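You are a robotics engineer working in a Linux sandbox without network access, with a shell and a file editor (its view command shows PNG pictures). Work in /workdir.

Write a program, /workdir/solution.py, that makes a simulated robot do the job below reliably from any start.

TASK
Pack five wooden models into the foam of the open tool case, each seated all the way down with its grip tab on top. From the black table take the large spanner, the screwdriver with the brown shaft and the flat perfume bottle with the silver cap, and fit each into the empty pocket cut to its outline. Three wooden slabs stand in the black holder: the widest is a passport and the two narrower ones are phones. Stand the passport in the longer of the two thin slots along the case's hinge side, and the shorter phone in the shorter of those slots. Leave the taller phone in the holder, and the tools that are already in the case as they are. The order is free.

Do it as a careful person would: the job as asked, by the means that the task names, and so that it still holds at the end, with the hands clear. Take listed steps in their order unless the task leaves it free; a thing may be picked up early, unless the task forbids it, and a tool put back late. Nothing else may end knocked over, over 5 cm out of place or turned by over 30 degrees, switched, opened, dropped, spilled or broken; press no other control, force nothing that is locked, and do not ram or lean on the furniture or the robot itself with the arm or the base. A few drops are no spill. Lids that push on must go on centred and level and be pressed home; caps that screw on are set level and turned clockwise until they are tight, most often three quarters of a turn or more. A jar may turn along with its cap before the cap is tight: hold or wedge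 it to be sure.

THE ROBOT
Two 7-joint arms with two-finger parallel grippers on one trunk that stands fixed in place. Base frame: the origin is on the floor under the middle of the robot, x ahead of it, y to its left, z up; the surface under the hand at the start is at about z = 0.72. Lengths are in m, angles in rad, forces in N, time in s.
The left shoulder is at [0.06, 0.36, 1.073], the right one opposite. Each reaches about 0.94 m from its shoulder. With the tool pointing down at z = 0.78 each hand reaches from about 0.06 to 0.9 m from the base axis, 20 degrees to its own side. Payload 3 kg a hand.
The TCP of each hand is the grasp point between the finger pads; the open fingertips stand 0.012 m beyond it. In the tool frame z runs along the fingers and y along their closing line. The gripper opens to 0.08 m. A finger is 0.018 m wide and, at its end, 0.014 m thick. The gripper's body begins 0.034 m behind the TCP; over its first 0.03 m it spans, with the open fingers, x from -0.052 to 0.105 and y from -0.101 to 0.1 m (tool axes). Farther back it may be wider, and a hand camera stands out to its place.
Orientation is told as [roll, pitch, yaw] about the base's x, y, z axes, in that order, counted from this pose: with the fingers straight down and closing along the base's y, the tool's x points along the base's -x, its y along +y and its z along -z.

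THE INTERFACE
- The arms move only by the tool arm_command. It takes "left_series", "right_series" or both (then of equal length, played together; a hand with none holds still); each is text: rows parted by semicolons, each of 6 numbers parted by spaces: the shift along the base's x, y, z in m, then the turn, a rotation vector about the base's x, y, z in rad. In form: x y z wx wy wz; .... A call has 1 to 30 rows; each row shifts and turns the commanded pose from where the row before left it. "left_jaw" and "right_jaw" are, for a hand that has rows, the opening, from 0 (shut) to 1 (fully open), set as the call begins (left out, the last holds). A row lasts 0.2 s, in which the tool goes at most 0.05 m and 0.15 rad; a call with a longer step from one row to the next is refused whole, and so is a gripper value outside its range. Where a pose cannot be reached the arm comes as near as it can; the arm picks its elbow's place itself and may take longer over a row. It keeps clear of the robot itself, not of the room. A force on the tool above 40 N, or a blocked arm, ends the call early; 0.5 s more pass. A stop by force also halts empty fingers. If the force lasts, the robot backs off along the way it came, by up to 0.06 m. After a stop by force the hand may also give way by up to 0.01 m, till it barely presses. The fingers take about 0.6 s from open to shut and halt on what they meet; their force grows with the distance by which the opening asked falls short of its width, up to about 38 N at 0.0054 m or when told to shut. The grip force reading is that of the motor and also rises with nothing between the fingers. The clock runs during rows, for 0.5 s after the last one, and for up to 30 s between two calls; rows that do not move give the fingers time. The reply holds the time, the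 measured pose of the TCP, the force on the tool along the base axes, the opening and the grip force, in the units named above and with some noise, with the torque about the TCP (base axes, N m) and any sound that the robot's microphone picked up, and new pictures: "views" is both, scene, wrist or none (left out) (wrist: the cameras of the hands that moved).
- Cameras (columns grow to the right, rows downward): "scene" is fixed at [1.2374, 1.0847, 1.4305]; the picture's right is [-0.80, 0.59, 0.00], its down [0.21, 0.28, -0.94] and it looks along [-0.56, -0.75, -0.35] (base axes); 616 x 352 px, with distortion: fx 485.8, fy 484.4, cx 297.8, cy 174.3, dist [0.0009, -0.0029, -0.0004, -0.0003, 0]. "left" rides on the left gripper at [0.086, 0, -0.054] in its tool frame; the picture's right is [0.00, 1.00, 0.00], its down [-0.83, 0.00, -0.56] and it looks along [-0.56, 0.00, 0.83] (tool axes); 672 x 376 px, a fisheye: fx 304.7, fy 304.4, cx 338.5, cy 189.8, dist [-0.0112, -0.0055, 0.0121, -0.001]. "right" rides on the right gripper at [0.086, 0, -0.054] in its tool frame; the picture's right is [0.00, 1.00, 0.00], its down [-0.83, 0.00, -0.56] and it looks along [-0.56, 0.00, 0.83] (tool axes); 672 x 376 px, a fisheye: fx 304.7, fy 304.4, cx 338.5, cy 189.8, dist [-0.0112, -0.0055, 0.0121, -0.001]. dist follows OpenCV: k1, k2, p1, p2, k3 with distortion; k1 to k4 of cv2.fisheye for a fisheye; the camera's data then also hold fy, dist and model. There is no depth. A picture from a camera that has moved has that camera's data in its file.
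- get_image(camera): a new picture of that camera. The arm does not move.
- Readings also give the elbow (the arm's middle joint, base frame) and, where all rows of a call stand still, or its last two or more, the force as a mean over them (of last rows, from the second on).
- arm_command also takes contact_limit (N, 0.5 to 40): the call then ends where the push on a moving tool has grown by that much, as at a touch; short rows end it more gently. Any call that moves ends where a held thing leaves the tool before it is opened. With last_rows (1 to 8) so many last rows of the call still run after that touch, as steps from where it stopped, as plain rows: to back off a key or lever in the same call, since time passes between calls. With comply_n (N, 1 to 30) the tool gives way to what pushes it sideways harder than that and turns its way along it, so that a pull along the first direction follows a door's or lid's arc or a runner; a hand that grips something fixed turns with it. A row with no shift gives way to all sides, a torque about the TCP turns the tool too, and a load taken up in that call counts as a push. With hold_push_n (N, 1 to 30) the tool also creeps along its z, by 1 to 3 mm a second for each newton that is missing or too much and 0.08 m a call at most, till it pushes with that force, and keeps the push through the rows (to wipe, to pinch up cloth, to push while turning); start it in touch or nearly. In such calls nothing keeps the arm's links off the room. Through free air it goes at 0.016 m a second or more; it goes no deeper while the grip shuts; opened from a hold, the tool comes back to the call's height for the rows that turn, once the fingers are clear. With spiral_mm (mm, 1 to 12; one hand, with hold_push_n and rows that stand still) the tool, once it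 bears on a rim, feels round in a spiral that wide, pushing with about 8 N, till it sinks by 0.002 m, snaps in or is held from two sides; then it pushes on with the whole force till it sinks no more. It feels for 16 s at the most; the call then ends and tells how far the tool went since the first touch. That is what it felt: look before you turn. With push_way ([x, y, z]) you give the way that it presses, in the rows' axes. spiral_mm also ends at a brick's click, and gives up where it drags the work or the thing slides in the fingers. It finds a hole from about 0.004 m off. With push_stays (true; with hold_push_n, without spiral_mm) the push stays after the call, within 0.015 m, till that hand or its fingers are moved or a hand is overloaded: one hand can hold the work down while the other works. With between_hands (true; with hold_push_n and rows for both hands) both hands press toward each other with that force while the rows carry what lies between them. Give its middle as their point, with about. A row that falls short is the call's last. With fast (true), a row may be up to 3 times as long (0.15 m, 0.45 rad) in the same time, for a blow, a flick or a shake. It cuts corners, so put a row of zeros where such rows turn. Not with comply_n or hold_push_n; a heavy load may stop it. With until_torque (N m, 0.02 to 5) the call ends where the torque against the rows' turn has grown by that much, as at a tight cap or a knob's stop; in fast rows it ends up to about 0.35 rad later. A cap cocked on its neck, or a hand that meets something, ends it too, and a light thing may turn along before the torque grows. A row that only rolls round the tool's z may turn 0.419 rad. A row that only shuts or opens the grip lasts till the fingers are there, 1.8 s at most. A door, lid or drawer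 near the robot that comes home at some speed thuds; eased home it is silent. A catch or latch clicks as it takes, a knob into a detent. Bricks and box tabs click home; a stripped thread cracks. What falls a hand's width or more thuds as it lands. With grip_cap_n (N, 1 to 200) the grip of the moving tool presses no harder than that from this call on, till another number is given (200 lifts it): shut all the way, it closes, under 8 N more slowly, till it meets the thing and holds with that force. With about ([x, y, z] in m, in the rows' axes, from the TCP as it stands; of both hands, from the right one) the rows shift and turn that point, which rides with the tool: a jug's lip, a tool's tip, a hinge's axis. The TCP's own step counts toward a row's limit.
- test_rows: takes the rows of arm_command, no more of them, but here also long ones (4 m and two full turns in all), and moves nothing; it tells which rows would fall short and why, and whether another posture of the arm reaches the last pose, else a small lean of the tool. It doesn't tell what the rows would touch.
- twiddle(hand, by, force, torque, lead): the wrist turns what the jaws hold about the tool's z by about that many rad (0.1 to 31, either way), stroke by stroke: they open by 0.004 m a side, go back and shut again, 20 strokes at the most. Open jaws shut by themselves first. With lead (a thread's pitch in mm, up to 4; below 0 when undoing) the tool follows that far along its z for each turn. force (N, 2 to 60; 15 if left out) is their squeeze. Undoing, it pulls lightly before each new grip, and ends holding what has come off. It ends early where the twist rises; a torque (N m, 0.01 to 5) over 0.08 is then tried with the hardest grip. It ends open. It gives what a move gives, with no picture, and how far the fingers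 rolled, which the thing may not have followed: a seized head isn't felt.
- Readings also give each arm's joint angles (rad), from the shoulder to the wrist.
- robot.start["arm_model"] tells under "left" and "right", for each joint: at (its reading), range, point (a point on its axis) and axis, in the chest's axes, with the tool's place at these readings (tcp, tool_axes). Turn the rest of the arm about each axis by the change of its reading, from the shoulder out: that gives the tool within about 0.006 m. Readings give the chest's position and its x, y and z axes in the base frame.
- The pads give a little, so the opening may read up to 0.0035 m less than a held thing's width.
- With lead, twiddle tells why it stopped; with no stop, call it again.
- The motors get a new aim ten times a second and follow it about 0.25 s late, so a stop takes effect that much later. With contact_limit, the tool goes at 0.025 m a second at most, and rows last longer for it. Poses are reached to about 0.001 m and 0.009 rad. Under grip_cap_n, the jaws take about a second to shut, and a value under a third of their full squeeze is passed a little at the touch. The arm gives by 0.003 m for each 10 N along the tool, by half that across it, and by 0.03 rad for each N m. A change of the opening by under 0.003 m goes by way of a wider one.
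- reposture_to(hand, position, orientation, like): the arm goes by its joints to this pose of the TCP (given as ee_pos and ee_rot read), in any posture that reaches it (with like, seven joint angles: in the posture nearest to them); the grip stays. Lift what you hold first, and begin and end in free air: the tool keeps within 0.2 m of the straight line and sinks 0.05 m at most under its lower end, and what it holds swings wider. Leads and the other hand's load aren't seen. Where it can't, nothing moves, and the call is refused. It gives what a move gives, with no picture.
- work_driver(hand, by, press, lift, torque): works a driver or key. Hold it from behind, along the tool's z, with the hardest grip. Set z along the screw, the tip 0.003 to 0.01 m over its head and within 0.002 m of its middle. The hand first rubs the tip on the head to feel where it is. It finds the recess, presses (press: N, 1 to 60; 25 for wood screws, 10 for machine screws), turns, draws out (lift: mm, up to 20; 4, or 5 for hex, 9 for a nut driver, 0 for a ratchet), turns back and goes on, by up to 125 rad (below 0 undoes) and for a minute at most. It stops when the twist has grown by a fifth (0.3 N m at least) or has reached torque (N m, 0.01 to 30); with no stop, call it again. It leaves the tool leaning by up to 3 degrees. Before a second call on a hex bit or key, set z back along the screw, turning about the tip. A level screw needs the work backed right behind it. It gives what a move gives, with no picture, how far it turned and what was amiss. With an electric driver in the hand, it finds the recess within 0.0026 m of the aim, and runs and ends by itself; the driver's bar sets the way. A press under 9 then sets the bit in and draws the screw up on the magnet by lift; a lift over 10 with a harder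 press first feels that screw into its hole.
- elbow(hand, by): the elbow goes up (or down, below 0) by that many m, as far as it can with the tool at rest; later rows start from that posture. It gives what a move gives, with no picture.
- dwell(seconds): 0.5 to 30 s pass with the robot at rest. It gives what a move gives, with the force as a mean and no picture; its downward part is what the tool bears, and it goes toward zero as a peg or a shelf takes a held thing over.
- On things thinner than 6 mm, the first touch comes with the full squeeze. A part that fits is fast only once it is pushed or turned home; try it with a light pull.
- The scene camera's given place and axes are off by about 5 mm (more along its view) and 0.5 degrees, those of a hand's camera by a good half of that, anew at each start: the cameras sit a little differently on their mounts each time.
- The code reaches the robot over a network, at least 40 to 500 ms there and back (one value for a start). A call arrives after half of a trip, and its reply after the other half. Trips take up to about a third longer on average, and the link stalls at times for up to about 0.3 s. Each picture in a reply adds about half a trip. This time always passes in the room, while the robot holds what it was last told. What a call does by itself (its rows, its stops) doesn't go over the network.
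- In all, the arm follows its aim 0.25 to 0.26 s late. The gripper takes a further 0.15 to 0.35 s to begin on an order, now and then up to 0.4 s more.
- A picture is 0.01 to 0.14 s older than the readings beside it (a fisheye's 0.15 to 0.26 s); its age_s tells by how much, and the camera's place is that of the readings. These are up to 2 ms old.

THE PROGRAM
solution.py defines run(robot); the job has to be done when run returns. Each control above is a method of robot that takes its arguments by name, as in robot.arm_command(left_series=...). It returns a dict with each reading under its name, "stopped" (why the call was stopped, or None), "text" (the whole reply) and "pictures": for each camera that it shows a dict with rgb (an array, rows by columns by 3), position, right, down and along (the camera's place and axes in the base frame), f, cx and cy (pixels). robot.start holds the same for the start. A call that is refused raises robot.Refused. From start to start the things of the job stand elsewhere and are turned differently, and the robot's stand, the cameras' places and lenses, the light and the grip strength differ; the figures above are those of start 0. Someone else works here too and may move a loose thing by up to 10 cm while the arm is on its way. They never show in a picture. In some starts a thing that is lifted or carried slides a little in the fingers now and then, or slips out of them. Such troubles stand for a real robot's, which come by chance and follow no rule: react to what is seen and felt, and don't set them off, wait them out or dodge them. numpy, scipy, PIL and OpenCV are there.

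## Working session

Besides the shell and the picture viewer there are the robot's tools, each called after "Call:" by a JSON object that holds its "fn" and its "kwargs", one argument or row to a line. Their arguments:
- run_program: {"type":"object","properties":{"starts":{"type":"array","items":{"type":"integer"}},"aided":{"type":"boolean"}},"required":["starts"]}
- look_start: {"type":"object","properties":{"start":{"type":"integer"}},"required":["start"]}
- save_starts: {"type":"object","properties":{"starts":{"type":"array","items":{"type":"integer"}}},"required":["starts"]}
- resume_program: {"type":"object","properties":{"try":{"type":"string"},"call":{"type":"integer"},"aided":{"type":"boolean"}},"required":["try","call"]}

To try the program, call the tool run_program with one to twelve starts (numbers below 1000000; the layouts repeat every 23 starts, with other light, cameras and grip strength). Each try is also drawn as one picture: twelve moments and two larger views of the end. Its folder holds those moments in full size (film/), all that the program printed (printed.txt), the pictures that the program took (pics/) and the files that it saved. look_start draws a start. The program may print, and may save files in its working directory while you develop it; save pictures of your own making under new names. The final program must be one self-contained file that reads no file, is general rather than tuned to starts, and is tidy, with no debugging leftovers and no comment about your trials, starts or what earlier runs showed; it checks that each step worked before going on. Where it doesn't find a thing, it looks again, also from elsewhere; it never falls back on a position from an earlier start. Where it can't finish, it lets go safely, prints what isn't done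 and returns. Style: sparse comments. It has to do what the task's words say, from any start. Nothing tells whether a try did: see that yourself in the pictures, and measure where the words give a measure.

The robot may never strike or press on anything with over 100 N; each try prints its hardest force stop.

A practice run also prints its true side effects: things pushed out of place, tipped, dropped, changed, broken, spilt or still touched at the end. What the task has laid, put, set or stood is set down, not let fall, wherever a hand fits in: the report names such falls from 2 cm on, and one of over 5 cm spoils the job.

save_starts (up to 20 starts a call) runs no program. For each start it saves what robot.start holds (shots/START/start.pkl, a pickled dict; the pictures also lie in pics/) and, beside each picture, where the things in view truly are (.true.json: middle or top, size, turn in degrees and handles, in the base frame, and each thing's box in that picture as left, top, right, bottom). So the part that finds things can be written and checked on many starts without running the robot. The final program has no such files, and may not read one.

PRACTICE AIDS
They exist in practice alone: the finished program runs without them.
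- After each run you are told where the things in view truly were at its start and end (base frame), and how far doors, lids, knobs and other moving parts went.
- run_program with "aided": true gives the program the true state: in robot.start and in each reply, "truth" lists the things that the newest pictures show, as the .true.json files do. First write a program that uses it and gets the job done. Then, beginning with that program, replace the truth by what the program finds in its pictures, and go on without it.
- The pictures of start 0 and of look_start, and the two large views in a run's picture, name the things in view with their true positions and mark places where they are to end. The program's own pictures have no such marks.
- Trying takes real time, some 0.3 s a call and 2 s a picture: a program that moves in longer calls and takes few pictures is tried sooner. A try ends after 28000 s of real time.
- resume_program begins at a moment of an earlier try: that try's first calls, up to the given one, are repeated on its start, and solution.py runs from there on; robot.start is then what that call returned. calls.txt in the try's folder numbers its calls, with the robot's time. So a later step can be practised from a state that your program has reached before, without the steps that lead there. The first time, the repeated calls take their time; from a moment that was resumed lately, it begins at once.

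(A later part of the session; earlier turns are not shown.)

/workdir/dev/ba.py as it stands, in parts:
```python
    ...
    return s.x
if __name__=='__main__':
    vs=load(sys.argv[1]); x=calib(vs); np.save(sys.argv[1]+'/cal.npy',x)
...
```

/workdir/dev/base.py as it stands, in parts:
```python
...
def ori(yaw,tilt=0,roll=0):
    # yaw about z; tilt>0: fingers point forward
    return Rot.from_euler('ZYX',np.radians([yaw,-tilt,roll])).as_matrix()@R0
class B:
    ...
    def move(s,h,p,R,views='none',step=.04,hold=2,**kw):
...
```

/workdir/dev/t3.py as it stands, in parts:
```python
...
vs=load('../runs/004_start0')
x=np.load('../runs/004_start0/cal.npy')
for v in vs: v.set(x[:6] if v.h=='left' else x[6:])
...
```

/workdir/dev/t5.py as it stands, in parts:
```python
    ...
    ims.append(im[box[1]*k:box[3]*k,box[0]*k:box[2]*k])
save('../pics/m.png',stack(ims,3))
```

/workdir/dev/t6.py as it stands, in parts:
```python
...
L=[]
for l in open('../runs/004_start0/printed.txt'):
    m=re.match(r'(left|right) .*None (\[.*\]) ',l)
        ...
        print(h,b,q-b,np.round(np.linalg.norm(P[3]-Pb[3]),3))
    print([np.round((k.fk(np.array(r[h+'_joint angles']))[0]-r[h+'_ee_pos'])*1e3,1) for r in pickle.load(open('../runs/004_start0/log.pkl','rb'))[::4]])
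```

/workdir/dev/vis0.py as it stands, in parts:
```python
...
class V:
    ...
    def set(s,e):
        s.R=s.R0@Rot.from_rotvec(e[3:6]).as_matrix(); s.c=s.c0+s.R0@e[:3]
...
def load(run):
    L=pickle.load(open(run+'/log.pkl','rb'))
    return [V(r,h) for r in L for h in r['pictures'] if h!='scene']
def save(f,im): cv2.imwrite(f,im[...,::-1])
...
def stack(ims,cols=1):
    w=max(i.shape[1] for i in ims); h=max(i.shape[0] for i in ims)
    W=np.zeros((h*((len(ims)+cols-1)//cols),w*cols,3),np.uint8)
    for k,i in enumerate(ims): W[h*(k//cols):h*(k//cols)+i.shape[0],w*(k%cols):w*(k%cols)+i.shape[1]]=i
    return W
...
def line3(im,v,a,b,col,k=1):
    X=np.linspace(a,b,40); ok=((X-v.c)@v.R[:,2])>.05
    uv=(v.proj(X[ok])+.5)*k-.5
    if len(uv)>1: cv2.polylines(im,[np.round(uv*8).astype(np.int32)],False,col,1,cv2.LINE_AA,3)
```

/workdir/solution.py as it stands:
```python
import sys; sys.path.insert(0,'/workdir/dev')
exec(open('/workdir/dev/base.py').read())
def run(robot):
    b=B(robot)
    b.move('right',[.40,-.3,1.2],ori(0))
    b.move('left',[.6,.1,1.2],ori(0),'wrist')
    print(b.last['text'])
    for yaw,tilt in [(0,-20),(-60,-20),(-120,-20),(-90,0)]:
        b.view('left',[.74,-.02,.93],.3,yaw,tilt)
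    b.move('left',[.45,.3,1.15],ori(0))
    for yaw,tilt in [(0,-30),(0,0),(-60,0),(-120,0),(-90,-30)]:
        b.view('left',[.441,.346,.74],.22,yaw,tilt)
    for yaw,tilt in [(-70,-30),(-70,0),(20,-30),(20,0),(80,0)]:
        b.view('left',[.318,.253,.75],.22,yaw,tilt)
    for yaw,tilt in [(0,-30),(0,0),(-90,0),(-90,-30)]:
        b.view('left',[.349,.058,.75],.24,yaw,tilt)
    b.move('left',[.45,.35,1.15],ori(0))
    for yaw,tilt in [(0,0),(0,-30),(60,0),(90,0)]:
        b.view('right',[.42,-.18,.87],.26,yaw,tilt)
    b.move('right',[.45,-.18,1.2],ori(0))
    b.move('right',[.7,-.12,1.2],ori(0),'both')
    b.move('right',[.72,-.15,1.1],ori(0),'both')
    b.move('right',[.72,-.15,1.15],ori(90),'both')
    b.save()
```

```bash
cd /workdir
mkdir -p src; cat > src/a_geometry.py <<'E'
"""Packs the spanner, screwdriver, perfume bottle, passport and short phone into the foam of the tool case.

The hand cameras are calibrated on the foam, and every model is located by fitting its known outline to the
pictures. Grips and routes are chosen by simulating the arm among the things found.
"""
import itertools

import cv2
import numpy as np
from scipy.spatial.transform import Rotation

MM = 1e-3
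DEG = np.pi / 180
TABLE_Z = 0.72
X, Y, Z = np.eye(3)


# ---------------------------------------------------------------- geometry

def pose(position=(0, 0, 0), rotvec=(0, 0, 0)):
    position, rotvec = np.broadcast_arrays(np.asarray(position, float), np.asarray(rotvec, float))
    frame = np.zeros(position.shape[:-1] + (4, 4))
    frame[..., :3, :3] = Rotation.from_rotvec(np.array(rotvec).reshape(-1, 3)).as_matrix().reshape(frame.shape[:-2] + (3, 3))
    frame[..., :3, 3] = position
    frame[..., 3, 3] = 1
    return frame


def turn(axis, angle):
    return pose(rotvec=np.multiply.outer(angle, axis))


def inverse(frame):
    return np.linalg.inv(frame)


def carry(frame, points):
    return points @ np.swapaxes(frame[..., :3, :3], -1, -2) + frame[..., None, :3, 3]


def origin(frame):
    return frame[..., :3, 3]


def shifted(frame, offset):
    return pose(offset) @ frame


def rotvec(matrix):
    matrix = matrix[..., :3, :3]
    return Rotation.from_matrix(matrix.reshape(-1, 3, 3)).as_rotvec().reshape(matrix.shape[:-2] + (3,))


def difference(start, end):
    """Shift and turn, in base axes, that lead from one pose to another."""
    spin = rotvec(end[..., :3, :3] @ np.swapaxes(start[..., :3, :3], -1, -2))
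    return np.concatenate([origin(end) - origin(start), spin], -1)


def heading(frame):
    return np.arctan2(frame[..., 1, 0], frame[..., 0, 0])


def norm(vectors):
    return np.linalg.norm(vectors, axis=-1)


def unit(vectors):
    return vectors / (norm(vectors)[..., None] + 1e-12)


def dot(a, b):
    return (a * b).sum(-1)


class Boxes:
    """A set of oriented boxes."""

    def __init__(self, frames=(), halves=()):
        self.frames = np.reshape(frames, (-1, 4, 4))
        self.halves = np.reshape(halves, (-1, 3))

    @classmethod
    def spanning(cls, *spans):
        """Each span is x0, x1, y0, y1, z0, z1 in mm."""
        spans = np.reshape(spans, (-1, 3, 2)) * MM
        return cls(pose(spans.mean(2)), np.ptp(spans, axis=2) / 2)

    def __add__(self, other):
        return Boxes(np.concatenate([self.frames, other.frames]), np.concatenate([self.halves, other.halves]))

    def at(self, frame):
        return Boxes(frame @ self.frames, self.halves)

    def grown(self, margin):
        return Boxes(self.frames, np.maximum(self.halves + margin, 0))

    def local(self, points):
        axes = self.frames[:, :3, :3]
        flat = points.reshape(-1, 3) @ axes.transpose(1, 0, 2).reshape(3, -1)
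        return flat.reshape(points.shape[:-1] + (-1, 3)) - np.einsum('mi,mij->mj', origin(self.frames), axes)

    def distance(self, points):
        """Signed distance of each point to the nearest box."""
        flat = np.ascontiguousarray(points.reshape(-1, 3).T, np.float32)
        nearest = np.full(flat.shape[1], 9, np.float32)
        for frame, half in zip(inverse(self.frames).astype(np.float32), self.halves.astype(np.float32)):
            excess = abs(frame[:3, :3] @ flat + frame[:3, 3:]) - half[:, None]
            inside = np.minimum(excess.max(0), 0)
            nearest = np.minimum(nearest, np.sqrt(np.square(np.maximum(excess, 0)).sum(0)) + inside)
        return nearest.reshape(points.shape[:-1])

    def hide(self, eye, points):
        """Whether a box lies between the eye and each point."""
        if not len(self.halves):
            return np.zeros(points.shape[:-1], bool)
        start = self.local(eye)
        along = self.local(points) - start + 1e-9
        a, b = (-self.halves - start) / along, (self.halves - start) / along
        enter, leave = np.minimum(a, b).max(-1), np.maximum(a, b).min(-1)
        return ((enter < leave) & (enter < 1) & (leave > 0)).any(-1)

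    def skin(self, spacing):
        """Points that cover the faces of the boxes."""
        points = []
        for frame, half in zip(self.frames, self.halves):
            grid = np.array(list(itertools.product(*(np.linspace(-1, 1, int(2 * h / spacing) + 2) for h in half))))
            points.append(carry(frame, grid[abs(grid).max(1) == 1] * half))
        return np.concatenate(points)


def arc(x, y, radius, start=0, end=352.5):
    angles = np.linspace(start, end, int(abs(end - start) / 7.5 * min(1, (radius / 30) ** 0.5)) + 2) * DEG
    return np.c_[x + radius * np.cos(angles), y + radius * np.sin(angles)]


def rounded(x0, x1, y0, y1, radius=0.0):
    if not radius:
        return np.array([(x1, y1), (x0, y1), (x0, y0), (x1, y0)], float)
    centres = rounded(x0 + radius, x1 - radius, y0 + radius, y1 - radius)
    return np.concatenate([arc(x, y, radius, 90 * k, 90 * k + 90) for k, (x, y) in enumerate(centres)])


def mirrored(half):
    """Completes an outline, given for y > 0 from +x to -x, by its mirror image."""
    half = np.vstack(half)
    return np.concatenate([half, (half * (1, -1))[half[:, 1] > 1e-6][::-1]])


def walk(outline, spacing):
    """Evenly spread points of a closed outline, with the direction at each."""
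    sides = np.roll(outline, -1, 0) - outline
    reached = np.r_[0, np.cumsum(norm(sides))]
    count = round(reached[-1] / spacing)
    places = (np.arange(count) + 0.5) * reached[-1] / count
    side = np.searchsorted(reached, places) - 1
    directions = unit(sides)[side]
    return outline[side] + directions * (places - reached[side])[:, None], directions


WOOD, GROOVE, METAL = range(3)


def prism(outline, z0, z1, frame=np.eye(4), taper=1.0, kind=WOOD, spacing=2.5, ends=(0, 1)):
    """Edge samples of an extruded outline (mm, anticlockwise).

    Each row holds the point, the edge's direction, the normals of the two faces that meet there, and the kind.
    """
    rows = []

    def add(xy, share, direction, first, second):
        xy, share = np.asarray(xy), np.broadcast_to(share, len(xy))
        points = np.c_[xy * (1 + (taper - 1) * share)[:, None], z0 + (z1 - z0) * share] * MM
        vectors = [np.broadcast_to(v, points.shape) @ frame[:3, :3].T for v in (direction, first, second)]
        rows.append(np.c_[carry(frame, points), *vectors, np.full(len(points), kind)])

    points, directions = walk(outline, spacing)
    directions = np.c_[directions, np.zeros(len(points))]
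    for end in ends:
        add(points, end, directions, (2 * end - 1) * Z, np.cross(directions, Z))
    sides = np.c_[unit(np.roll(outline, -1, 0) - outline), np.zeros(len(outline))]
    count = round((z1 - z0) / spacing)
    for corner, before, after in zip(outline, np.roll(sides, 1, 0), sides):
        if count and np.cross(before, after)[2] > 0:
            add(np.tile(corner, (count, 1)), (np.arange(count) + 0.5) / count, Z, np.cross(before, Z), np.cross(after, Z))
    return np.concatenate(rows)
E
cat > dev/shapes_fit.py <<'E'
# parametric shapes for offline fitting
import numpy as np
exec(open('/workdir/src/a_geometry.py').read())
ALONG_X=pose(rotvec=(0,np.pi/2,0)); UPRIGHT=pose(rotvec=(np.pi/2,0,0))
def spanner_outline(ring,rr,jaw,rj,shaft,gap,apex,flank):
    a=lambda h,r: np.arcsin(h/r)/DEG
    return mirrored([(apex,0),(flank,gap),arc(jaw,0,rj,a(gap,rj),180-a(shaft,rj)),arc(ring,0,rr,a(shaft,rr),180)])
FOAM0=dict(
 sp=[-125,59,.6,-98.5,35,99.5,36.5,18,10.7,88,94],
 dr=[-137,132,111.5,12,-4.5,17.8,-111.5,25.8],
 cam=[-207.5,-77,-28.7,15,-176,-108.5,32],
 bo=[-256.5,-156,-100.5,-32.5,9], cap=[-230,-183,-130.5,9],
 sm=[-129,-88.5,-101.7,-38,8], mh=[-151.5,-132,-107.5,7], mi=[-31,115,-174.5,-64.5,18],
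 pa=[-248,-149.5,-161,-142.5], ph=[-131.5,-53,-159.3,-143], sq=[33,101.5,-57.5,10.5,22],
 rim=[-340,340,-256,242,13,12])
def foam_outlines(P):
    def put(o,x,y,a): return carry(pose((x,y,0),(0,0,a*DEG)),np.c_[o,0*o[:,0]])[:,:2]
    s=P['sp']; d=P['dr']; c=P['cam']; k=P['cap']; m=P['mh']
    return dict(sp=put(spanner_outline(*s[3:]),*s[:3]),
      dr=put(mirrored([(d[2],d[3]),(d[4],d[5]),(d[4],d[7]),(d[6],d[7])]),d[0],d[1],180),
      cam=np.array([(c[0],c[2]),(c[1],c[2]),(c[1],c[3]),(c[5],c[3]),(c[5],c[6]),(c[4],c[6]),(c[4],c[3]),(c[0],c[3])]),
      bo=rounded(*P['bo']),cap=rounded(k[0],k[1],k[2],-90,k[3]),sm=rounded(*P['sm']),mh=rounded(m[0],0,m[1],m[2],m[3]),mi=rounded(*P['mi']),
      pa=rounded(*P['pa']),ph=rounded(*P['ph']),sq=rounded(*P['sq']))
E
cat > dev/t7.py <<'E'
from vis0 import *
exec(open('shapes_fit.py').read())
vs=load('../runs/004_start0')
x=np.load('../runs/004_start0/cal.npy')
for v in vs: v.set(x[:6] if v.h=='left' else x[6:])
C=np.array([.913,-.077,.929]); k=2
ims=[]
for v in (vs[0],vs[19],vs[21],vs[-1]):
    im=cv2.resize((255*(v.rgb/255)**.6).astype(np.uint8),None,fx=k,fy=k,interpolation=cv2.INTER_CUBIC)
    def bx(B,col):
        for f,h in zip(B.frames,B.halves):
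            P=carry(f,np.array(list(itertools.product((-1,1),repeat=3)))*h)
            for i in range(8):
                for j in range(i):
                    if bin(i^j).count('1')==1: line3(im,v,P[i],P[j],col,k)
    bx(Boxes.spanning((-340,340,-256,242,-161,13)).at(pose(C)),(255,0,0))
    bx(Boxes.spanning((-40,40,-129.5,129.5,0,79)).at(pose((.42,-.18,.72))),(0,255,0))
    line3(im,v,[.59,-.127,.934],[.59,-.26,1.03],(0,255,255),k); line3(im,v,[.592,-.372,1.124],[.592,-.26,1.03],(0,255,255),k)
    bx(Boxes.spanning((-340,340,-130,0,0,505)).at(pose((.913,-.339,.942),(4*DEG,0,0))),(255,255,0))
    ims.append(im[:,200:1150])
save('../pics/m.png',stack(ims,2))
E
cd dev; python3 t7.py
```

```text
(no output)
```

View /workdir/pics/m.png

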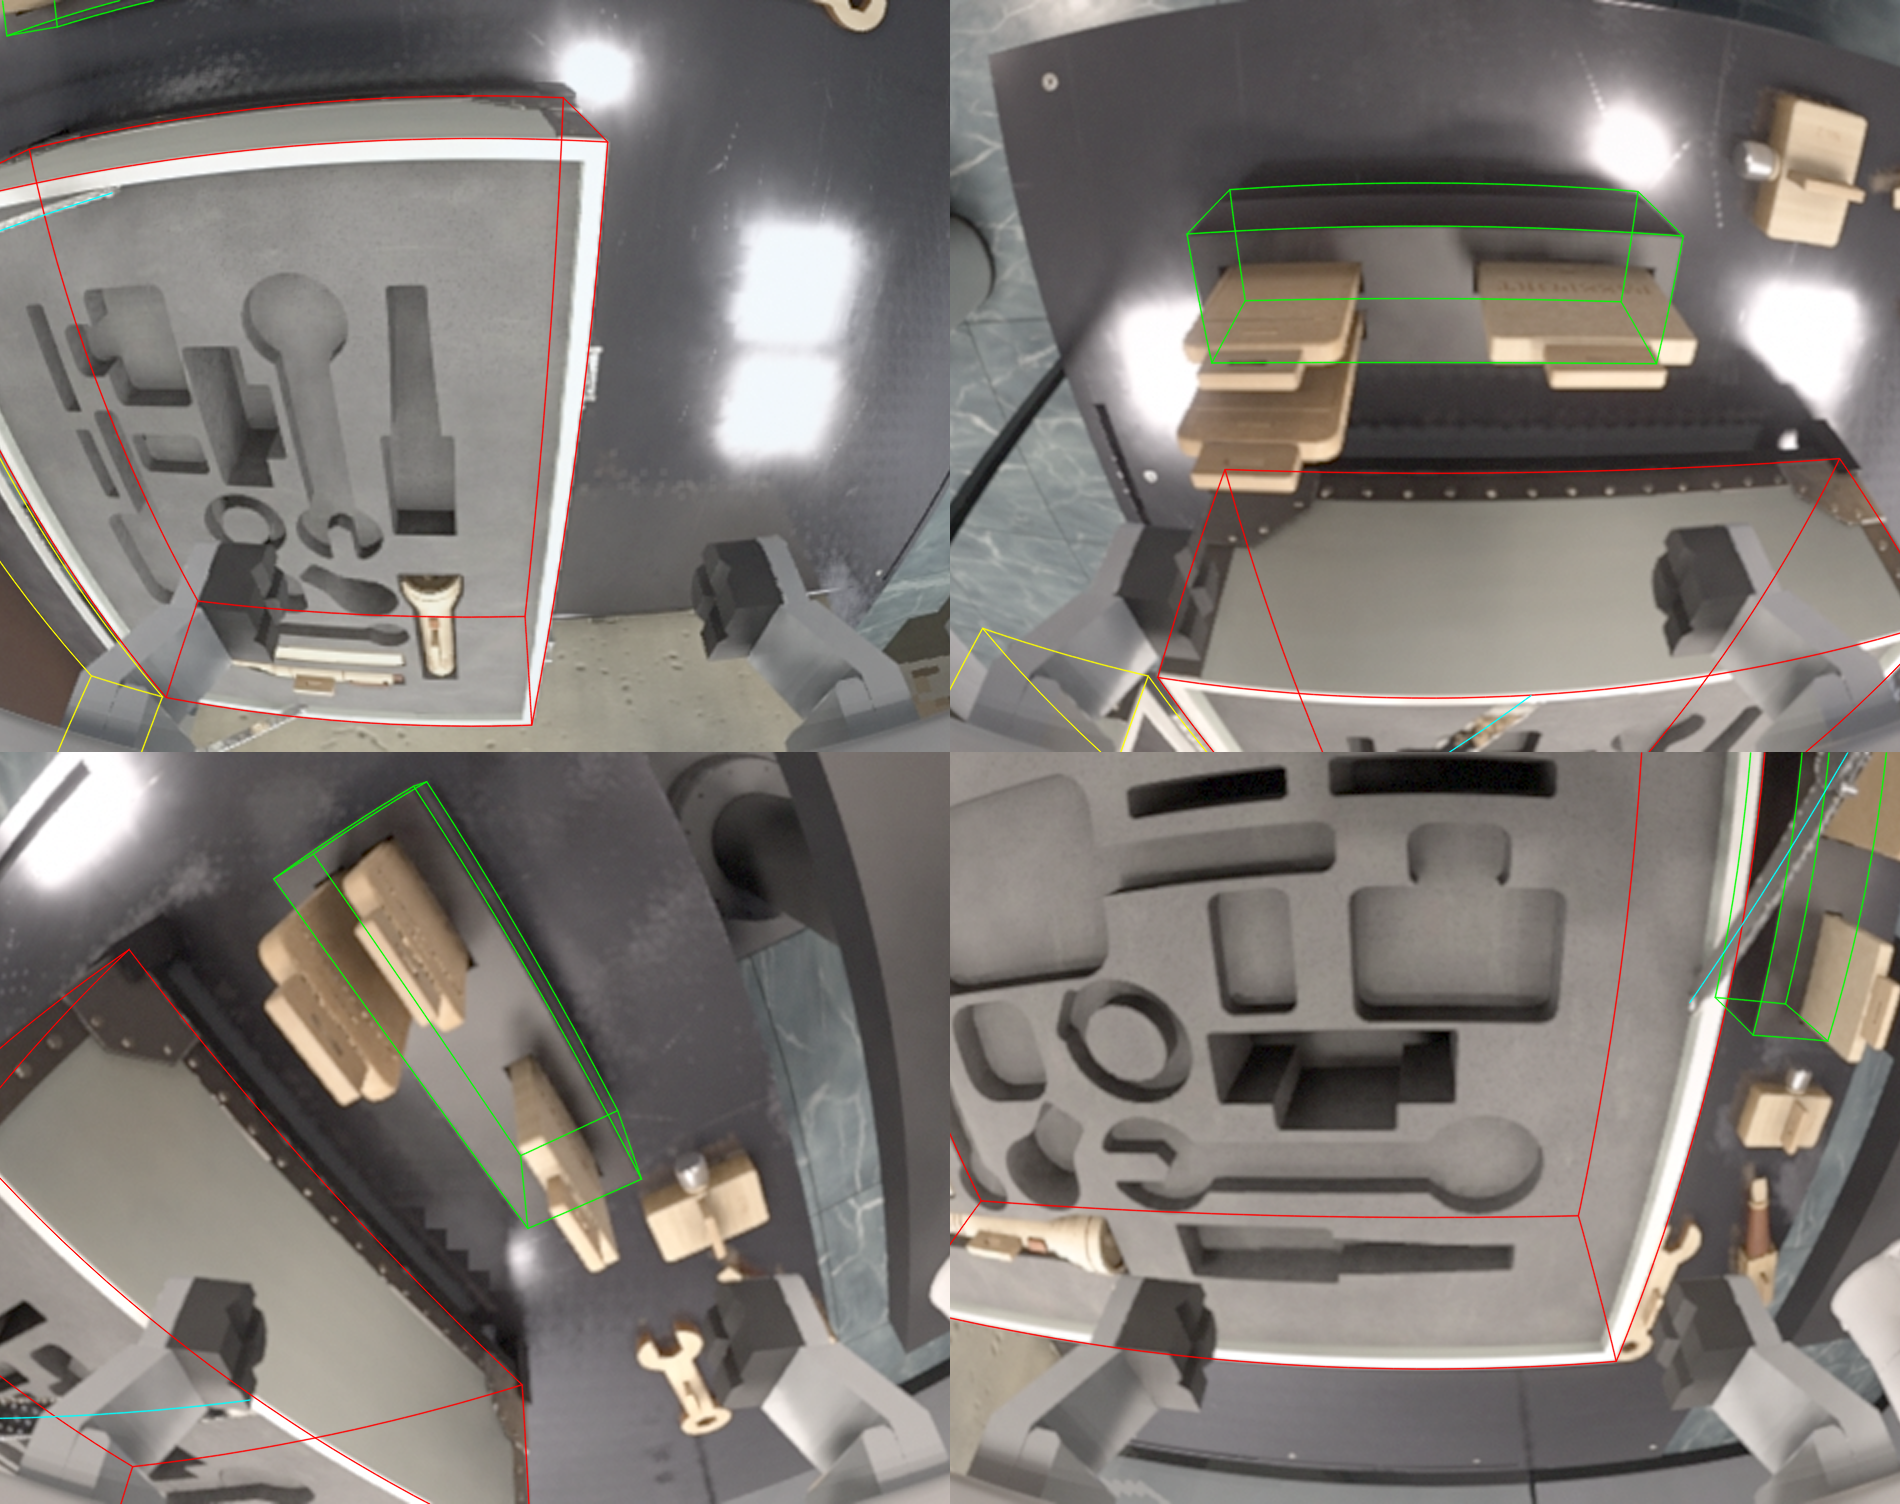

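```bash
cd /workdir; cat > src/c_vision.py <<'E'


# ---------------------------------------------------------------- seeing

LENS_AXES = np.array([(0, 1, 0), (-0.8272, 0, -0.5619), (-0.5619, 0, 0.8272)]).T
LENS_PLACE = np.array([0.086, 0, -0.054])


class Camera:
    """What is learnt about a hand camera: how it sits on its mount, and its colour cast."""

    def __init__(self):
        self.mount = pose(LENS_PLACE @ LENS_AXES)
        self.blue_gain = 1.0


class View:
    """A picture from a hand camera."""

    def __init__(self, picture, tool, opening, camera):
        self.picture, self.tool, self.camera = picture, tool, camera
        left, _, right = np.linalg.svd(np.stack([picture[k] for k in ('right', 'down', 'along')], 1))
        self.base = pose(origin(tool))
        self.base[:3, :3] = left @ right
        self.gripper = gripper_boxes(opening).at(tool).grown(2.5 * MM)
        self.rgb = cv2.GaussianBlur(np.asarray(picture['rgb'], np.float32), (0, 0), 0.6)
        self.grey = self.rgb.mean(2)

    @property
    def frame(self):
        return self.base @ self.camera.mount

    @property
    def wood(self):
        return np.maximum(self.rgb[..., 0] - self.camera.blue_gain * self.rgb[..., 2], -3)

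    def project(self, points):
        frame, lens = self.frame, self.picture
        local = (points - origin(frame)) @ frame[:3, :3]
        radius = np.hypot(local[..., 0], local[..., 1]) + 1e-12
        angle = np.minimum(np.arctan2(radius, local[..., 2]), 1.4)
        scale = angle * np.polyval([*lens['dist'][3::-1], 1], angle ** 2) / radius
        return local[..., :2] * scale[..., None] * (lens['f'], lens['fy']) + (lens['cx'], lens['cy'])

    def shows(self, points, screens=Boxes()):
        pixels = self.project(points)
        size = np.array(self.grey.shape[::-1])
        inside = ((pixels > 4) & (pixels < size - 5)).all(-1) & (norm(pixels - size / 2) < 0.48 * size[0])
        inside[inside] = ~(self.gripper + screens).hide(origin(self.frame), points[inside])
        return inside

    def sample(self, image, points):
        return lookup(image, self.project(points))


def lookup(image, pixels):
    grid = np.ascontiguousarray(pixels, np.float32)
    if grid.ndim == 2:
        return lookup(image, grid[None])[0]
    if not grid.size:
        return np.zeros(grid.shape[:2] + image.shape[2:])
    return cv2.remap(image, grid, None, cv2.INTER_LINEAR, borderMode=cv2.BORDER_REPLICATE)


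def expected_edges(view, shape, frame, screens):
    """The edge samples that should show, each with its direction and the side on which it gets darker."""
    eye = origin(view.frame)
    points = carry(frame, shape.edges[:, :3])
    along, first, second = (shape.edges[:, k:k + 3] @ frame[:3, :3].T for k in (3, 6, 9))
    kind = shape.edges[:, 12]
    sight = unit(eye - points)
    facing_first, facing_second = dot(first, sight), dot(second, sight)
    body = shape.solid.at(frame)
    contour = (facing_first > 0) != (facing_second > 0)
    contour[contour] = ~body.hide(eye, points[contour] - 0.1 * sight[contour])
    rise = first[:, 2] - second[:, 2]
    crease = (np.minimum(facing_first, facing_second) > 0.15) & (abs(rise) > 0.5) & (kind == WOOD)
    darker = np.where(crease[:, None], -np.where(rise[:, None] > 0, first, second), first + second)
    darker[kind == GROOVE] = -second[kind == GROOVE]
    keep = np.where(kind == GROOVE, facing_first > 0.3, contour | crease) & (abs(dot(along, sight)) < 0.95)
    keep[keep] = view.shows(points[keep], screens + body)
    return np.flatnonzero(keep), points[keep], along[keep], darker[keep]


def measure_edges(view, shape, frame, screens, reach):
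    """Searches across each expected edge; gives its index, offset and strength, and how the offset moves."""
    index, points, along, darker = expected_edges(view, shape, frame, screens)
    pixels = view.project(points)
    motion = np.stack([view.project(points + 1e-5 * axis) - pixels for axis in (X, Y, Z)], -1) / 1e-5
    tangent = unit(np.einsum('nij,nj->ni', motion, along))
    normal = tangent[:, ::-1] * (1, -1)
    gradient = np.einsum('ni,nij->nj', normal, motion)
    side = np.where(dot(gradient, darker) < 0, -1, 1)[:, None]
    normal, gradient = normal * side, gradient * side

    offsets = np.arange(-reach - 1.5, reach + 1.6, 0.5)
    line = pixels[:, None] + offsets[:, None] * normal[:, None]
    kind = shape.edges[index, 12, None]
    wood = view.wood
    profile = sum(np.where(kind == WOOD, lookup(wood, strip), lookup(view.grey, strip))
                  for strip in (line + k * tangent[:, None] for k in (-1, 0, 1))) / 3
    drop = (profile[:, :-4] - profile[:, 4:]) / 2
    drop = np.where(kind == METAL, abs(drop), drop)
    before, middle, after = drop[:, :-2], drop[:, 1:-1], drop[:, 2:]
    offsets = offsets[3:-3]
    peaks = np.where((middle >= before) & (middle > after), np.maximum(middle, 0), 0)
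    best = np.arange(len(index)), (np.sqrt(peaks) * np.exp(-0.7 * (offsets / reach) ** 2)).argmax(1)
    bend = np.maximum(2 * middle[best] - before[best] - after[best], 1e-6)
    found = offsets[best[1]] + 0.25 * np.clip((after[best] - before[best]) / bend, -1, 1)
    return index, found, peaks[best], points, gradient


def twist_rows(pivot, points, gradient):
    local, pull = carry(inverse(pivot), points), gradient @ pivot[:3, :3]
    return np.c_[pull, np.cross(local, pull)]


class Fit:
    """Pose of a shape fitted to the edges in some views.

    The shape may move from its first guess along and about the pivot's axes, by about `slack` (mm and degrees).
    With `calibrate`, the mount of the views' camera is fitted too.
    """

    MOUNT_SLACK = np.r_[4 * MM, 4 * MM, 6 * MM, np.full(3, 0.4 * DEG)]
    NOISE = 1.0

    def __init__(self, views, shape, guess, slack, pivot=None, screens=Boxes(), reaches=(8, 5, 3, 2, 2), calibrate=False):
        pivot = shifted(np.eye(4), origin(guess)) if pivot is None else pivot
        slack = np.r_[np.multiply(slack, [MM] * 3 + [DEG] * 3), self.MOUNT_SLACK if calibrate else np.full(6, 1e-9), 0.3]
        state = np.zeros(13)
        mount = views[0].camera.mount
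        self.pose, self.match, self.count = guess, 0.0, 0
        for reach in reaches:
            rows, found, strength = [], [], []
            for view in views:
                _, offset, power, points, gradient = measure_edges(view, shape, self.pose, screens, reach)
                rows.append(np.c_[twist_rows(pivot, points, gradient), -twist_rows(view.frame, points, gradient), np.ones(len(points))])
                found.append(offset)
                strength.append(power)
            rows, found, strength = np.concatenate(rows), np.concatenate(found) - state[12], np.concatenate(strength)
            if len(found) < 12:
                self.match = 0.0
                return
            trust = np.clip((strength - 1.0) / 4, 0, 1)
            step = np.zeros(13)
            for scale in np.geomspace(reach / 2, max(reach / 6, 0.4), 6):
                weight = trust / (1 + ((found - rows @ step) / scale) ** 2) / self.NOISE ** 2
                information = rows.T @ (rows * weight[:, None]) + np.diag(slack ** -2.0)
                step = np.linalg.solve(information, rows.T @ (weight * found) - state / slack ** 2)
            state += step
            self.pose = pivot @ pose(state[:3], state[3:6]) @ inverse(pivot) @ guess
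            if calibrate:
                views[0].camera.mount = mount @ pose(state[6:9], state[9:12])
            self.misses = found - rows @ step
            self.count = len(found)
            self.match = float(np.mean((abs(self.misses) < 1.0) & (strength > 1.5)))
        self.spread = np.sqrt(np.diag(np.linalg.inv(information)))
E
cat > dev/fitshapes.py <<'E'
import pickle,sys
exec(open('/workdir/dev/shapes_fit.py').read())
exec(open('/workdir/src/c_vision.py').read())
from scipy.optimize import least_squares
np.set_printoptions(suppress=True,linewidth=170,precision=2)
def gripper_boxes(opening):
    g=opening/2/MM
    f=[(-9,9,g,g+15,-7,12),(-10,10,g+5,g+21,-16,-5),(-11,11,g+9,g+27,-36,-14)]
    return Boxes.spanning(*f,*[(a,b,-d,-c,e,h) for a,b,c,d,e,h in f],(-24,24,-101,101,-50,-34),(-32,32,-102,102,-100,-45))
class Shape:
    def __init__(s,edges,solid=Boxes()): s.edges=np.concatenate(edges); s.solid=solid
def toolpose(r,h):
    T=pose(r[h+'_ee_pos']); T[:3,:3]=Rotation.from_euler('xyz',r[h+'_ee_rot']).as_matrix()@np.diag([-1.,1,-1]); return T
def loadviews(run):
    cams={h:Camera() for h in('left','right')}; out=[]
    for r in pickle.load(open(run+'/log.pkl','rb')):
        for h in r['pictures']:
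            if h!='scene':
                v=View(r['pictures'][h],toolpose(r,h),r[h+'_width'],cams[h]); v.h=h; out.append(v)
    return cams,out
def foam(P):
    E=[]
    for k,o in foam_outlines(P).items():
        e=prism(o,0,0,kind=GROOVE,ends=(1,),spacing=3)
        x,y=e[:,0]/MM,e[:,1]/MM
        if k=='bo': e=e[~((y<-95)&(x>-235)&(x<-178))]
        if k=='cap': e=e[y<-108]
        if k=='mh': e=e[x<-38]
        if k=='mi': e=e[~((x<-25)&(y>-138)&(y<-102))]
        E.append(e); 
    s=Shape(E); s.ids=np.concatenate([[k]*len(e) for k,e in zip(foam_outlines(P),E)]); return s
def draw(v,shape,T,k=2,screens=Boxes(),reach=2,im=None):
    if im is None: im=cv2.resize(v.picture['rgb'],None,fx=k,fy=k,interpolation=cv2.INTER_CUBIC)
    i,f,s,p,g=measure_edges(v,shape,T,screens,reach)
    for u,a,b in zip((v.project(p)+.5)*k-.5,f,s):
        cv2.circle(im,tuple(np.round(u*8).astype(int)),6,(0,255,0) if abs(a)<1 and b>1.5 else (255,0,0),-1,cv2.LINE_AA,3)
    return im
if __name__=='__main__':
    from vis0 import stack,save
    cams,vs=loadviews('../runs/004_start0'); F=foam(FOAM0); ims=[]
    for h,idx in (('left',(0,1,4)),('right',(-3,-2,-1))):
        W=[vs[i] for i in idx]
        f=Fit(W,F,pose((.913,-.077,.929)),(20,20,1,.01,.01,2),calibrate=True)
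        print(h,origin(f.pose)*1e3,heading(f.pose)/DEG,f.match,f.count,np.median(abs(f.misses)),(inverse(Camera().mount)@cams[h].mount)[:3,3]*1e3,rotvec(cams[h].mount)*1e3,f.spread*1e3)
        ims+=[draw(v,F,f.pose)[:,200:1150] for v in W[1:]]
    save('../pics/m.png',stack(ims,2))
E
cd dev; python3 fitshapes.py
```

```text
left [911.79 -78.36 930.13] -0.278446936878473 0.9233067729083665 3012 0.39405455966062136 [-3.4   1.43 -8.62] [-0.18  1.46  5.24] [ 0.27  0.67  0.87  0.17  0.17  2.77  0.43  0.49  0.84  0.92  1.5   2.33 26.17]
right [912.14 -75.28 929.05] 0.44920574557732446 0.9416399182958857 3427 0.2720155186641266 [-2.12  4.16  2.26] [-3.02  6.36 -9.62] [ 0.2   0.58  0.98  0.17  0.17  3.    0.26  0.59  0.82  0.59  1.54  2.57 22.64]
```

```bash
cd /workdir; cat > solution.py <<'E'
exec(open('/workdir/dev/base.py').read())
def run(robot):
    b=B(robot)
    b.move('right',[.40,-.4,1.2],ori(0))
    for p,yaw,tilt in [([.62,.05,1.12],0,0),([.68,.0,1.08],0,-15),([.72,.04,1.1],-45,0),([.72,.04,1.08],-90,-10),([.66,-.06,1.07],-90,0),([.72,0,1.09],-135,10),([.74,0,1.09],-170,20),([.70,0,1.1],-90,0),([.66,-.05,1.1],0,0),([.68,-.03,1.1],45,0),([.68,-.03,1.08],80,-15),([.6,0.1,1.15],0,0)]:
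        b.move('left',p,ori(yaw,tilt),'wrist')
    b.move('left',[.45,.2,1.1],ori(0))
    for p,yaw,tilt in [([.38,.2,.93],0,-20),([.38,.2,.90],-80,0),([.36,.12,.90],-80,-10),([.36,.1,.92],-130,0),([.36,.1,.92],-60,10),([.36,.05,1.0],-80,10),([.36,.1,.95],0,-25),([.33,.15,.92],60,0),([.33,.2,.9],90,-10)]:
        b.move('left',p,ori(yaw,tilt),'wrist')
    b.move('left',[.45,.3,1.15],ori(0)); b.move('left',[.4,.5,1.15],ori(0))
    b.move('right',[.5,-.15,1.2],ori(0))
    for p,yaw,tilt in [([.66,-.14,1.12],0,0),([.74,-.17,1.07],0,-15),([.78,-.17,1.06],0,0),([.74,-.12,1.08],45,0),([.74,-.14,1.07],90,-10),([.76,-.05,1.07],90,0),([.76,-.14,1.08],135,0),([.78,-.16,1.07],180,15),([.7,-.14,1.07],180,0),([.7,-.1,1.12],90,0),([.68,-.1,1.1],0,0),([.72,-.12,1.08],-45,0),([.72,-.15,1.07],-80,-10),([.6,-.1,1.2],0,0)]:
        b.move('right',p,ori(yaw,tilt),'wrist')
    b.move('right',[.4,-.18,1.15],ori(0))
    for p,yaw,tilt in [([.36,-.18,1.0],0,0),([.4,-.12,1.0],0,-25),([.36,-.2,1.0],45,0),([.36,-.25,1.0],90,0),([.36,-.12,.98],90,0),([.36,-.18,1.0],135,0),([.38,-.18,1.0],180,0),([.36,-.18,1.02],90,-20),([.36,-.18,1.0],0,10),([.36,-.18,1.0],-45,0),([.36,-.2,1.0],-90,0),([.33,-.02,.98],0,-20),([.33,-.0,.96],60,0)]:
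        b.move('right',p,ori(yaw,tilt),'wrist')
    b.save()
E
```

```text
(no output)
```

Call:
{"fn": "run_program", "kwargs": {
  "starts": [3],
  "aided": true
}}

```text
start 3: the program ran to its end; ended at 125 s after 54 calls; force stops 1, the hardest at 40 N; side effects: none; picture: runs/005_start3/film.png
truly, at the start (base frame, m): large wooden spanner middle [0.432, 0.201, 0.738], turned -77.0 degrees; large spanner pocket top [0.738, -0.018, 0.912], turned 1.0 degrees; wooden screwdriver middle [0.296, 0.229, 0.746], turned -84.0 degrees; screwdriver pocket top [0.726, 0.055, 0.898], turned 180.0 degrees; wooden passport middle [0.358, -0.113, 0.817], turned -90.0 degrees; passport pocket top [0.664, -0.229, 0.843], turned 0.0 degrees; small wooden phone middle [0.358, -0.256, 0.818], turned -90.0 degrees; wooden perfume bottle middle [0.299, 0.058, 0.744], turned -73.0 degrees; perfume pocket top [0.656, -0.158, 0.904], turned -90.0 degrees; near stay link middle [0.542, -0.316, 1.077], turned to -0.0 degrees (shut 0.0, open 178.0); near stay arm middle [0.538, -0.194, 0.982], turned to -0.0 degrees (shut -4.0, open 175.0); tool case lid middle [0.863, -0.429, 1.197], turned to 93.9 degrees (shut 0.0, open 94.0); near case latch middle [0.683, 0.176, 0.888], turned to 176.0 degrees (shut 0.0, open 176.0)
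truly, at the end (base frame, m): large wooden spanner middle [0.432, 0.201, 0.738], turned -77.0 degrees; large spanner pocket top [0.738, -0.019, 0.912], turned 1.0 degrees; wooden screwdriver middle [0.296, 0.229, 0.746], turned -84.0 degrees; wooden passport middle [0.358, -0.113, 0.817], turned -90.0 degrees; small wooden phone middle [0.358, -0.256, 0.818], turned -90.0 degrees; wooden perfume bottle middle [0.299, 0.058, 0.744], turned -73.0 degrees; perfume bottle cap middle [0.298, 0.021, 0.732], turned 71.0 degrees; slotted holder middle [0.37, -0.18, 0.759], turned -90.0 degrees; near stay arm middle [0.537, -0.194, 0.982], turned to -0.0 degrees (shut -4.0, open 175.0); large wooden phone middle [0.386, -0.256, 0.832], turned -90.0 degrees; near stay link middle [0.541, -0.316, 1.077], turned to -0.0 degrees (shut 0.0, open 178.0); near case latch middle [0.683, 0.175, 0.888], turned to 176.0 degrees (shut 0.0, open 176.0)
truly, parts that move: near stay link turns from 0 (shut) to 178 (open) degrees: -0 at the start, -0 to -0 on the way, -0 at the end; near stay arm turns from -4 (shut) to 175 (open) degrees: -0 at the start, -0 to -0 on the way, -0 at the end; tool case lid turns from 0 (shut) to 94 (open) degrees: 93.9 at the start, 93.9 to 93.9 on the way, 93.9 at the end; near case latch turns from 0 (shut) to 176 (open) degrees: 176 at the start, 176 to 176 on the way, 176 at the end; far case latch turns from 0 (shut) to 176 (open) degrees: 176 at the start, 176 to 176 on the way, 176 at the end
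0.11 -0.09] None [-0.22, 0.487, 0.688, 1.518, -0.319, 1.248, -2.627] 76.5
right [ 0.7  -0.1   1.12] err [0.2 1.4 1.1] [ 0.29 -0.11  0.3 ] None [0.045, 0.48, 0.459, 1.325, -0.206, 1.381, -1.079] 80.0
right [ 0.68 -0.1   1.1 ] err [ 0.5  0.  -0.9] [ 0.29 -0.   -0.17] None [0.194, 0.386, 0.248, 1.485, -0.091, 1.281, 0.452] 83.4
right [ 0.72 -0.12  1.08] err [-1.2 -0.1 -0.2] [-0.04  0.36 -0.03] None [0.258, 0.497, 0.12, 1.351, -0.058, 1.304, 1.166] 85.7
right [ 0.72 -0.15  1.07] err [ 0.7 -0.6 -0.2] [-0.09 -0.02  0.07] None [0.213, 0.45, 0.063, 1.457, 0.154, 1.222, 1.613] 87.8
right [ 0.6 -0.1  1.2] err [-1.3  2.4 -0.5] [ 0.11 -0.23 -0.11] None [0.236, 0.12, 0.234, 1.592, -0.028, 1.429, 0.473] 91.0
right [ 0.4  -0.18  1.15] err [-0.8 -0.6  2. ] [ 0.11  0.17 -0.  ] None [0.227, -0.567, 0.213, 2.4, 0.12, 1.304, 0.375] 93.2
right [ 0.36 -0.18  1.  ] err [ 2.2  0.6 -0.5] [ 0.11  0.17 -0.  ] None [0.271, -0.532, 0.279, 2.775, 0.185, 0.894, 0.396] 95.0
right [ 0.4  -0.12  1.  ] err [-0.2 -1.3 -0.8] [-0.16 -0.31  0.19] None [0.262, -0.087, 0.258, 2.325, 0.234, 1.293, 0.401] 96.9
right [ 0.36 -0.2   1.  ] err [-0.8 -0.6 -0.2] [-0.2   0.36  0.09] None [0.344, -0.564, 0.154, 2.808, 0.103, 0.902, -0.377] 99.3
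right [ 0.36 -0.25  1.  ] err [ 0.3  0.8 -0.2] [ 0.4   0.11 -0.1 ] None [0.435, -0.641, -0.091, 2.866, -0.059, 0.916, -1.169] 101.6
right [ 0.36 -0.12  0.98] err [ 1.  -0.4  0.6] [ 0.   -0.11  0.01] None [0.583, -0.365, 0.094, 2.71, 0.045, 0.794, -0.932] 103.4
right [ 0.36 -0.18  1.  ] err [-1.7  1.1 -1.1] [-0.08 -0.08  0.22] None [0.66, -0.529, -0.119, 2.789, -0.08, 0.881, -1.752] 105.7
right [ 0.38 -0.18  1.  ] err [-0.1 -0.5  0.5] [ 0.   -0.06  0.02] None [0.796, -0.483, -0.293, 2.735, -0.176, 0.88, -2.492] 107.9
right [ 0.36 -0.18  1.02] err [-0.7 -0.4 -0.4] [-0.11  0.16 -0.05] None [0.475, -0.428, 0.19, 2.621, -0.216, 1.164, -0.822] 111.4
right [ 0.36 -0.18  1.  ] err [ 1.4 -0.4  0.9] [-0.17 -0.14 -0.43] None [0.26, -0.635, 0.351, 2.883, 0.164, 0.723, 0.452] 114.8
right [ 0.36 -0.18  1.  ] err [-0.7 -0.6  0. ] [0.   0.   0.14] None [0.101, -0.579, 0.457, 2.779, 0.309, 0.918, 1.084] 117.1
right [ 0.36 -0.2   1.  ] err [-0.6  1.3 -0.6] [0.   0.   0.33] None [-0.056, -0.651, 0.576, 2.796, 0.415, 0.956, 1.737] 119.3
right [ 0.33 -0.02  0.98] err [ 0.1 -1.4 -0.5] [ 0.11  0.11 -0.04] None [0.26, -0.094, 0.539, 2.386, 0.332, 1.112, 0.602] 122.8
right [ 0.33 -0.    0.96] err [1.2 1.5 0.8] [ 0.07 -0.11 -0.41] None [0.363, -0.141, 0.571, 2.522, 0.11, 0.74, -0.194] 125.4
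```

```bash
cd /workdir; grep -v "None" runs/005_start3/printed.txt; awk '{print NR": "$0}' runs/005_start3/printed.txt | sed -n 2,32p | cut -c1-135
```

```text
right [ 0.4 -0.4  1.2] err [163.  117.1  18.6] [0.06 0.   0.92] stopped in row 4 (right hand): the force on the tool passed its limit at 40 N (the readings are from after the stop); the commanded pose is now the measured one [0.091, -0.166, 0.056, 1.878, 0.01, 1.429, 0.129] 1.2
2: left [0.62 0.05 1.12] err [-1.8 -0.4  2.1] [0. 0. 0.] None [0.316, 0.258, 0.22, 1.604, -0.058, 1.285, 0.543] 3.2
3: left [0.68 0.   1.08] err [ 1.5  0.1 -1.2] [ 0.  -0.1  0. ] None [0.398, 0.887, 0.22, 0.679, -0.033, 1.812, 0.553] 5.2
4: left [0.72 0.04 1.1 ] err [-0.2 -0.3  0.1] [ 0.28 -0.12  0.02] None [0.276, 0.649, 0.288, 1.073, -0.18, 1.442, -0.255] 7.4
5: left [0.72 0.04 1.08] err [ 0.6 -0.1 -1. ] [-0.2   0.51  0.08] None [0.309, 0.759, 0.335, 0.939, -0.367, 1.576, -0.984] 9.7
6: left [ 0.66 -0.06  1.07] err [-0.6  2.3  0.9] [ 0.11 -0.29 -0.13] None [0.332, 0.648, 0.421, 1.182, -0.26, 1.358, -0.843] 11.3
7: left [0.72 0.   1.09] err [ 0.6 -2.6  0.3] [ 0.06 -0.06  0.13] None [0.23, 0.895, 0.536, 0.731, -0.241, 1.621, -1.772] 13.5
8: left [0.74 0.   1.09] err [-18.1  -0.5  -0.3] [ 3.91 -7.65 30.35] None [0.304, 1.019, 0.499, 0.478, -0.232, 1.761, -1.878] 14.6
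9: left [0.7 0.  1.1] err [ 0.2  0.5 -1. ] [ 0.11  0.23 -0.01] None [0.309, 0.663, 0.33, 1.061, -0.202, 1.45, -0.972] 17.0
10: left [ 0.66 -0.05  1.1 ] err [-1.3 -0.5  1. ] [-0.11  0.   -0.11] None [0.52, 0.597, 0.122, 1.138, -0.068, 1.408, 0.63] 20.5
11: left [ 0.68 -0.03  1.1 ] err [ 0.6  0.6 -0.7] [-0.08  0.08 -0.02] None [0.56, 0.63, 0.0, 1.084, 0.002, 1.428, 1.346] 22.7
12: left [ 0.68 -0.03  1.08] err [ 0.5 -0.7  0. ] [-0.01  0.   -0.02] None [0.513, 0.55, -0.012, 1.297, 0.271, 1.222, 1.813] 24.8
13: left [0.6  0.1  1.15] err [ 0.6  0.9 -0.2] [ 0.11 -0.11  0.  ] None [0.384, 0.119, 0.068, 1.716, -0.009, 1.307, 0.452] 28.1
14: left [0.45 0.2  1.1 ] err [-1.9  0.2 -2. ] [ 0.   -0.11  0.  ] None [0.351, -0.412, 0.037, 2.426, 0.016, 1.126, 0.377] 30.1
15: left [0.38 0.2  0.93] err [ 2.3 -1.5  0.2] [ 0.    0.23 -0.11] None [0.382, -0.148, 0.024, 2.601, 0.164, 1.021, 0.295] 32.1
16: left [0.38 0.2  0.9 ] err [-0.6  1.5  2.7] [-0.03  0.17  0.19] None [0.508, -0.244, -0.052, 2.855, -0.023, 0.532, -0.916] 35.4
17: left [0.36 0.12 0.9 ] err [-0.4 -2.9 -0.6] [-0.04 -0.29  0.08] None [0.565, -0.101, 0.15, 2.676, -0.15, 0.703, -0.56] 37.0
18: left [0.36 0.1  0.92] err [ 0.7  2.1 -0.7] [ 0.07  0.09 -0.35] None [0.672, -0.178, 0.038, 2.726, 0.01, 0.597, -1.573] 39.5
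19: left [0.36 0.1  0.92] err [0.  0.2 1.1] [ 0.03 -0.11  0.32] None [0.565, -0.227, 0.169, 2.829, 0.243, 0.379, -0.525] 42.3
20: left [0.36 0.05 1.  ] err [ 0.5 -0.4  0.1] [0.29 0.17 0.17] None [0.689, -0.311, 0.093, 2.642, 0.202, 0.679, -0.763] 44.0
21: left [0.36 0.1  0.95] err [-1.   0.5 -0.4] [-0.   -0.08 -0.17] None [0.476, -0.066, 0.136, 2.452, 0.279, 1.136, 0.44] 47.2
22: left [0.33 0.15 0.92] err [ 2.  -0.2 -1.5] [ 0.24 -0.27  0.1 ] None [0.344, -0.356, 0.363, 2.885, 0.211, 0.602, 1.559] 50.1
23: left [0.33 0.2  0.9 ] err [-0.9  1.6  1. ] [-0.2   0.11 -0.01] None [0.349, -0.41, 0.218, 3.023, 0.534, 0.483, 1.655] 51.9
24: left [0.45 0.3  1.15] err [0.6 0.8 1.6] [-0.11  0.11 -0.29] None [0.351, -0.524, -0.168, 2.374, -0.086, 1.288, 0.225] 55.4
25: left [0.4  0.5  1.15] err [-0.8 -1.9 -0.7] [ 0.11 -0.17  0.23] None [0.171, -0.691, -0.443, 2.445, -0.286, 1.344, -0.112] 57.6
26: right [ 0.5  -0.15  1.2 ] err [-0.7  0.1  1.8] [ 0.23 -0.29  0.12] None [0.201, -0.246, 0.218, 2.0, 0.054, 1.377, 0.4] 59.4
27: right [ 0.66 -0.14  1.12] err [ 0.2 -1.2  0. ] [-0.11  0.29 -0.4 ] None [0.178, 0.262, 0.195, 1.6, -0.052, 1.29, 0.389] 61.3
28: right [ 0.74 -0.17  1.07] err [ 0.8 -0.4  0.1] [ 0.17 -0.1   0.36] None [0.169, 0.806, 0.166, 0.831, -0.042, 1.759, 0.29] 63.0
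29: right [ 0.78 -0.17  1.06] err [-0.5  0.5 -0.7] [ 0.    0.23 -0.11] None [0.169, 0.691, 0.145, 1.093, -0.093, 1.368, 0.302] 64.5
30: right [ 0.74 -0.12  1.08] err [-0.6  0.2  0.3] [-0.16 -0.41  0.03] None [0.147, 0.579, 0.279, 1.237, -0.161, 1.339, -0.367] 66.8
31: right [ 0.74 -0.14  1.07] err [ 0.9  0.6 -0.5] [0.2  0.28 0.08] None [0.133, 0.628, 0.335, 1.185, -0.353, 1.44, -1.096] 69.0
32: right [ 0.76 -0.05  1.07] err [-0.4 -1.4 -0.1] [-0.23  0.11 -0.05] None [0.236, 0.846, 0.374, 0.833, -0.279, 1.504, -1.061] 70.7
```

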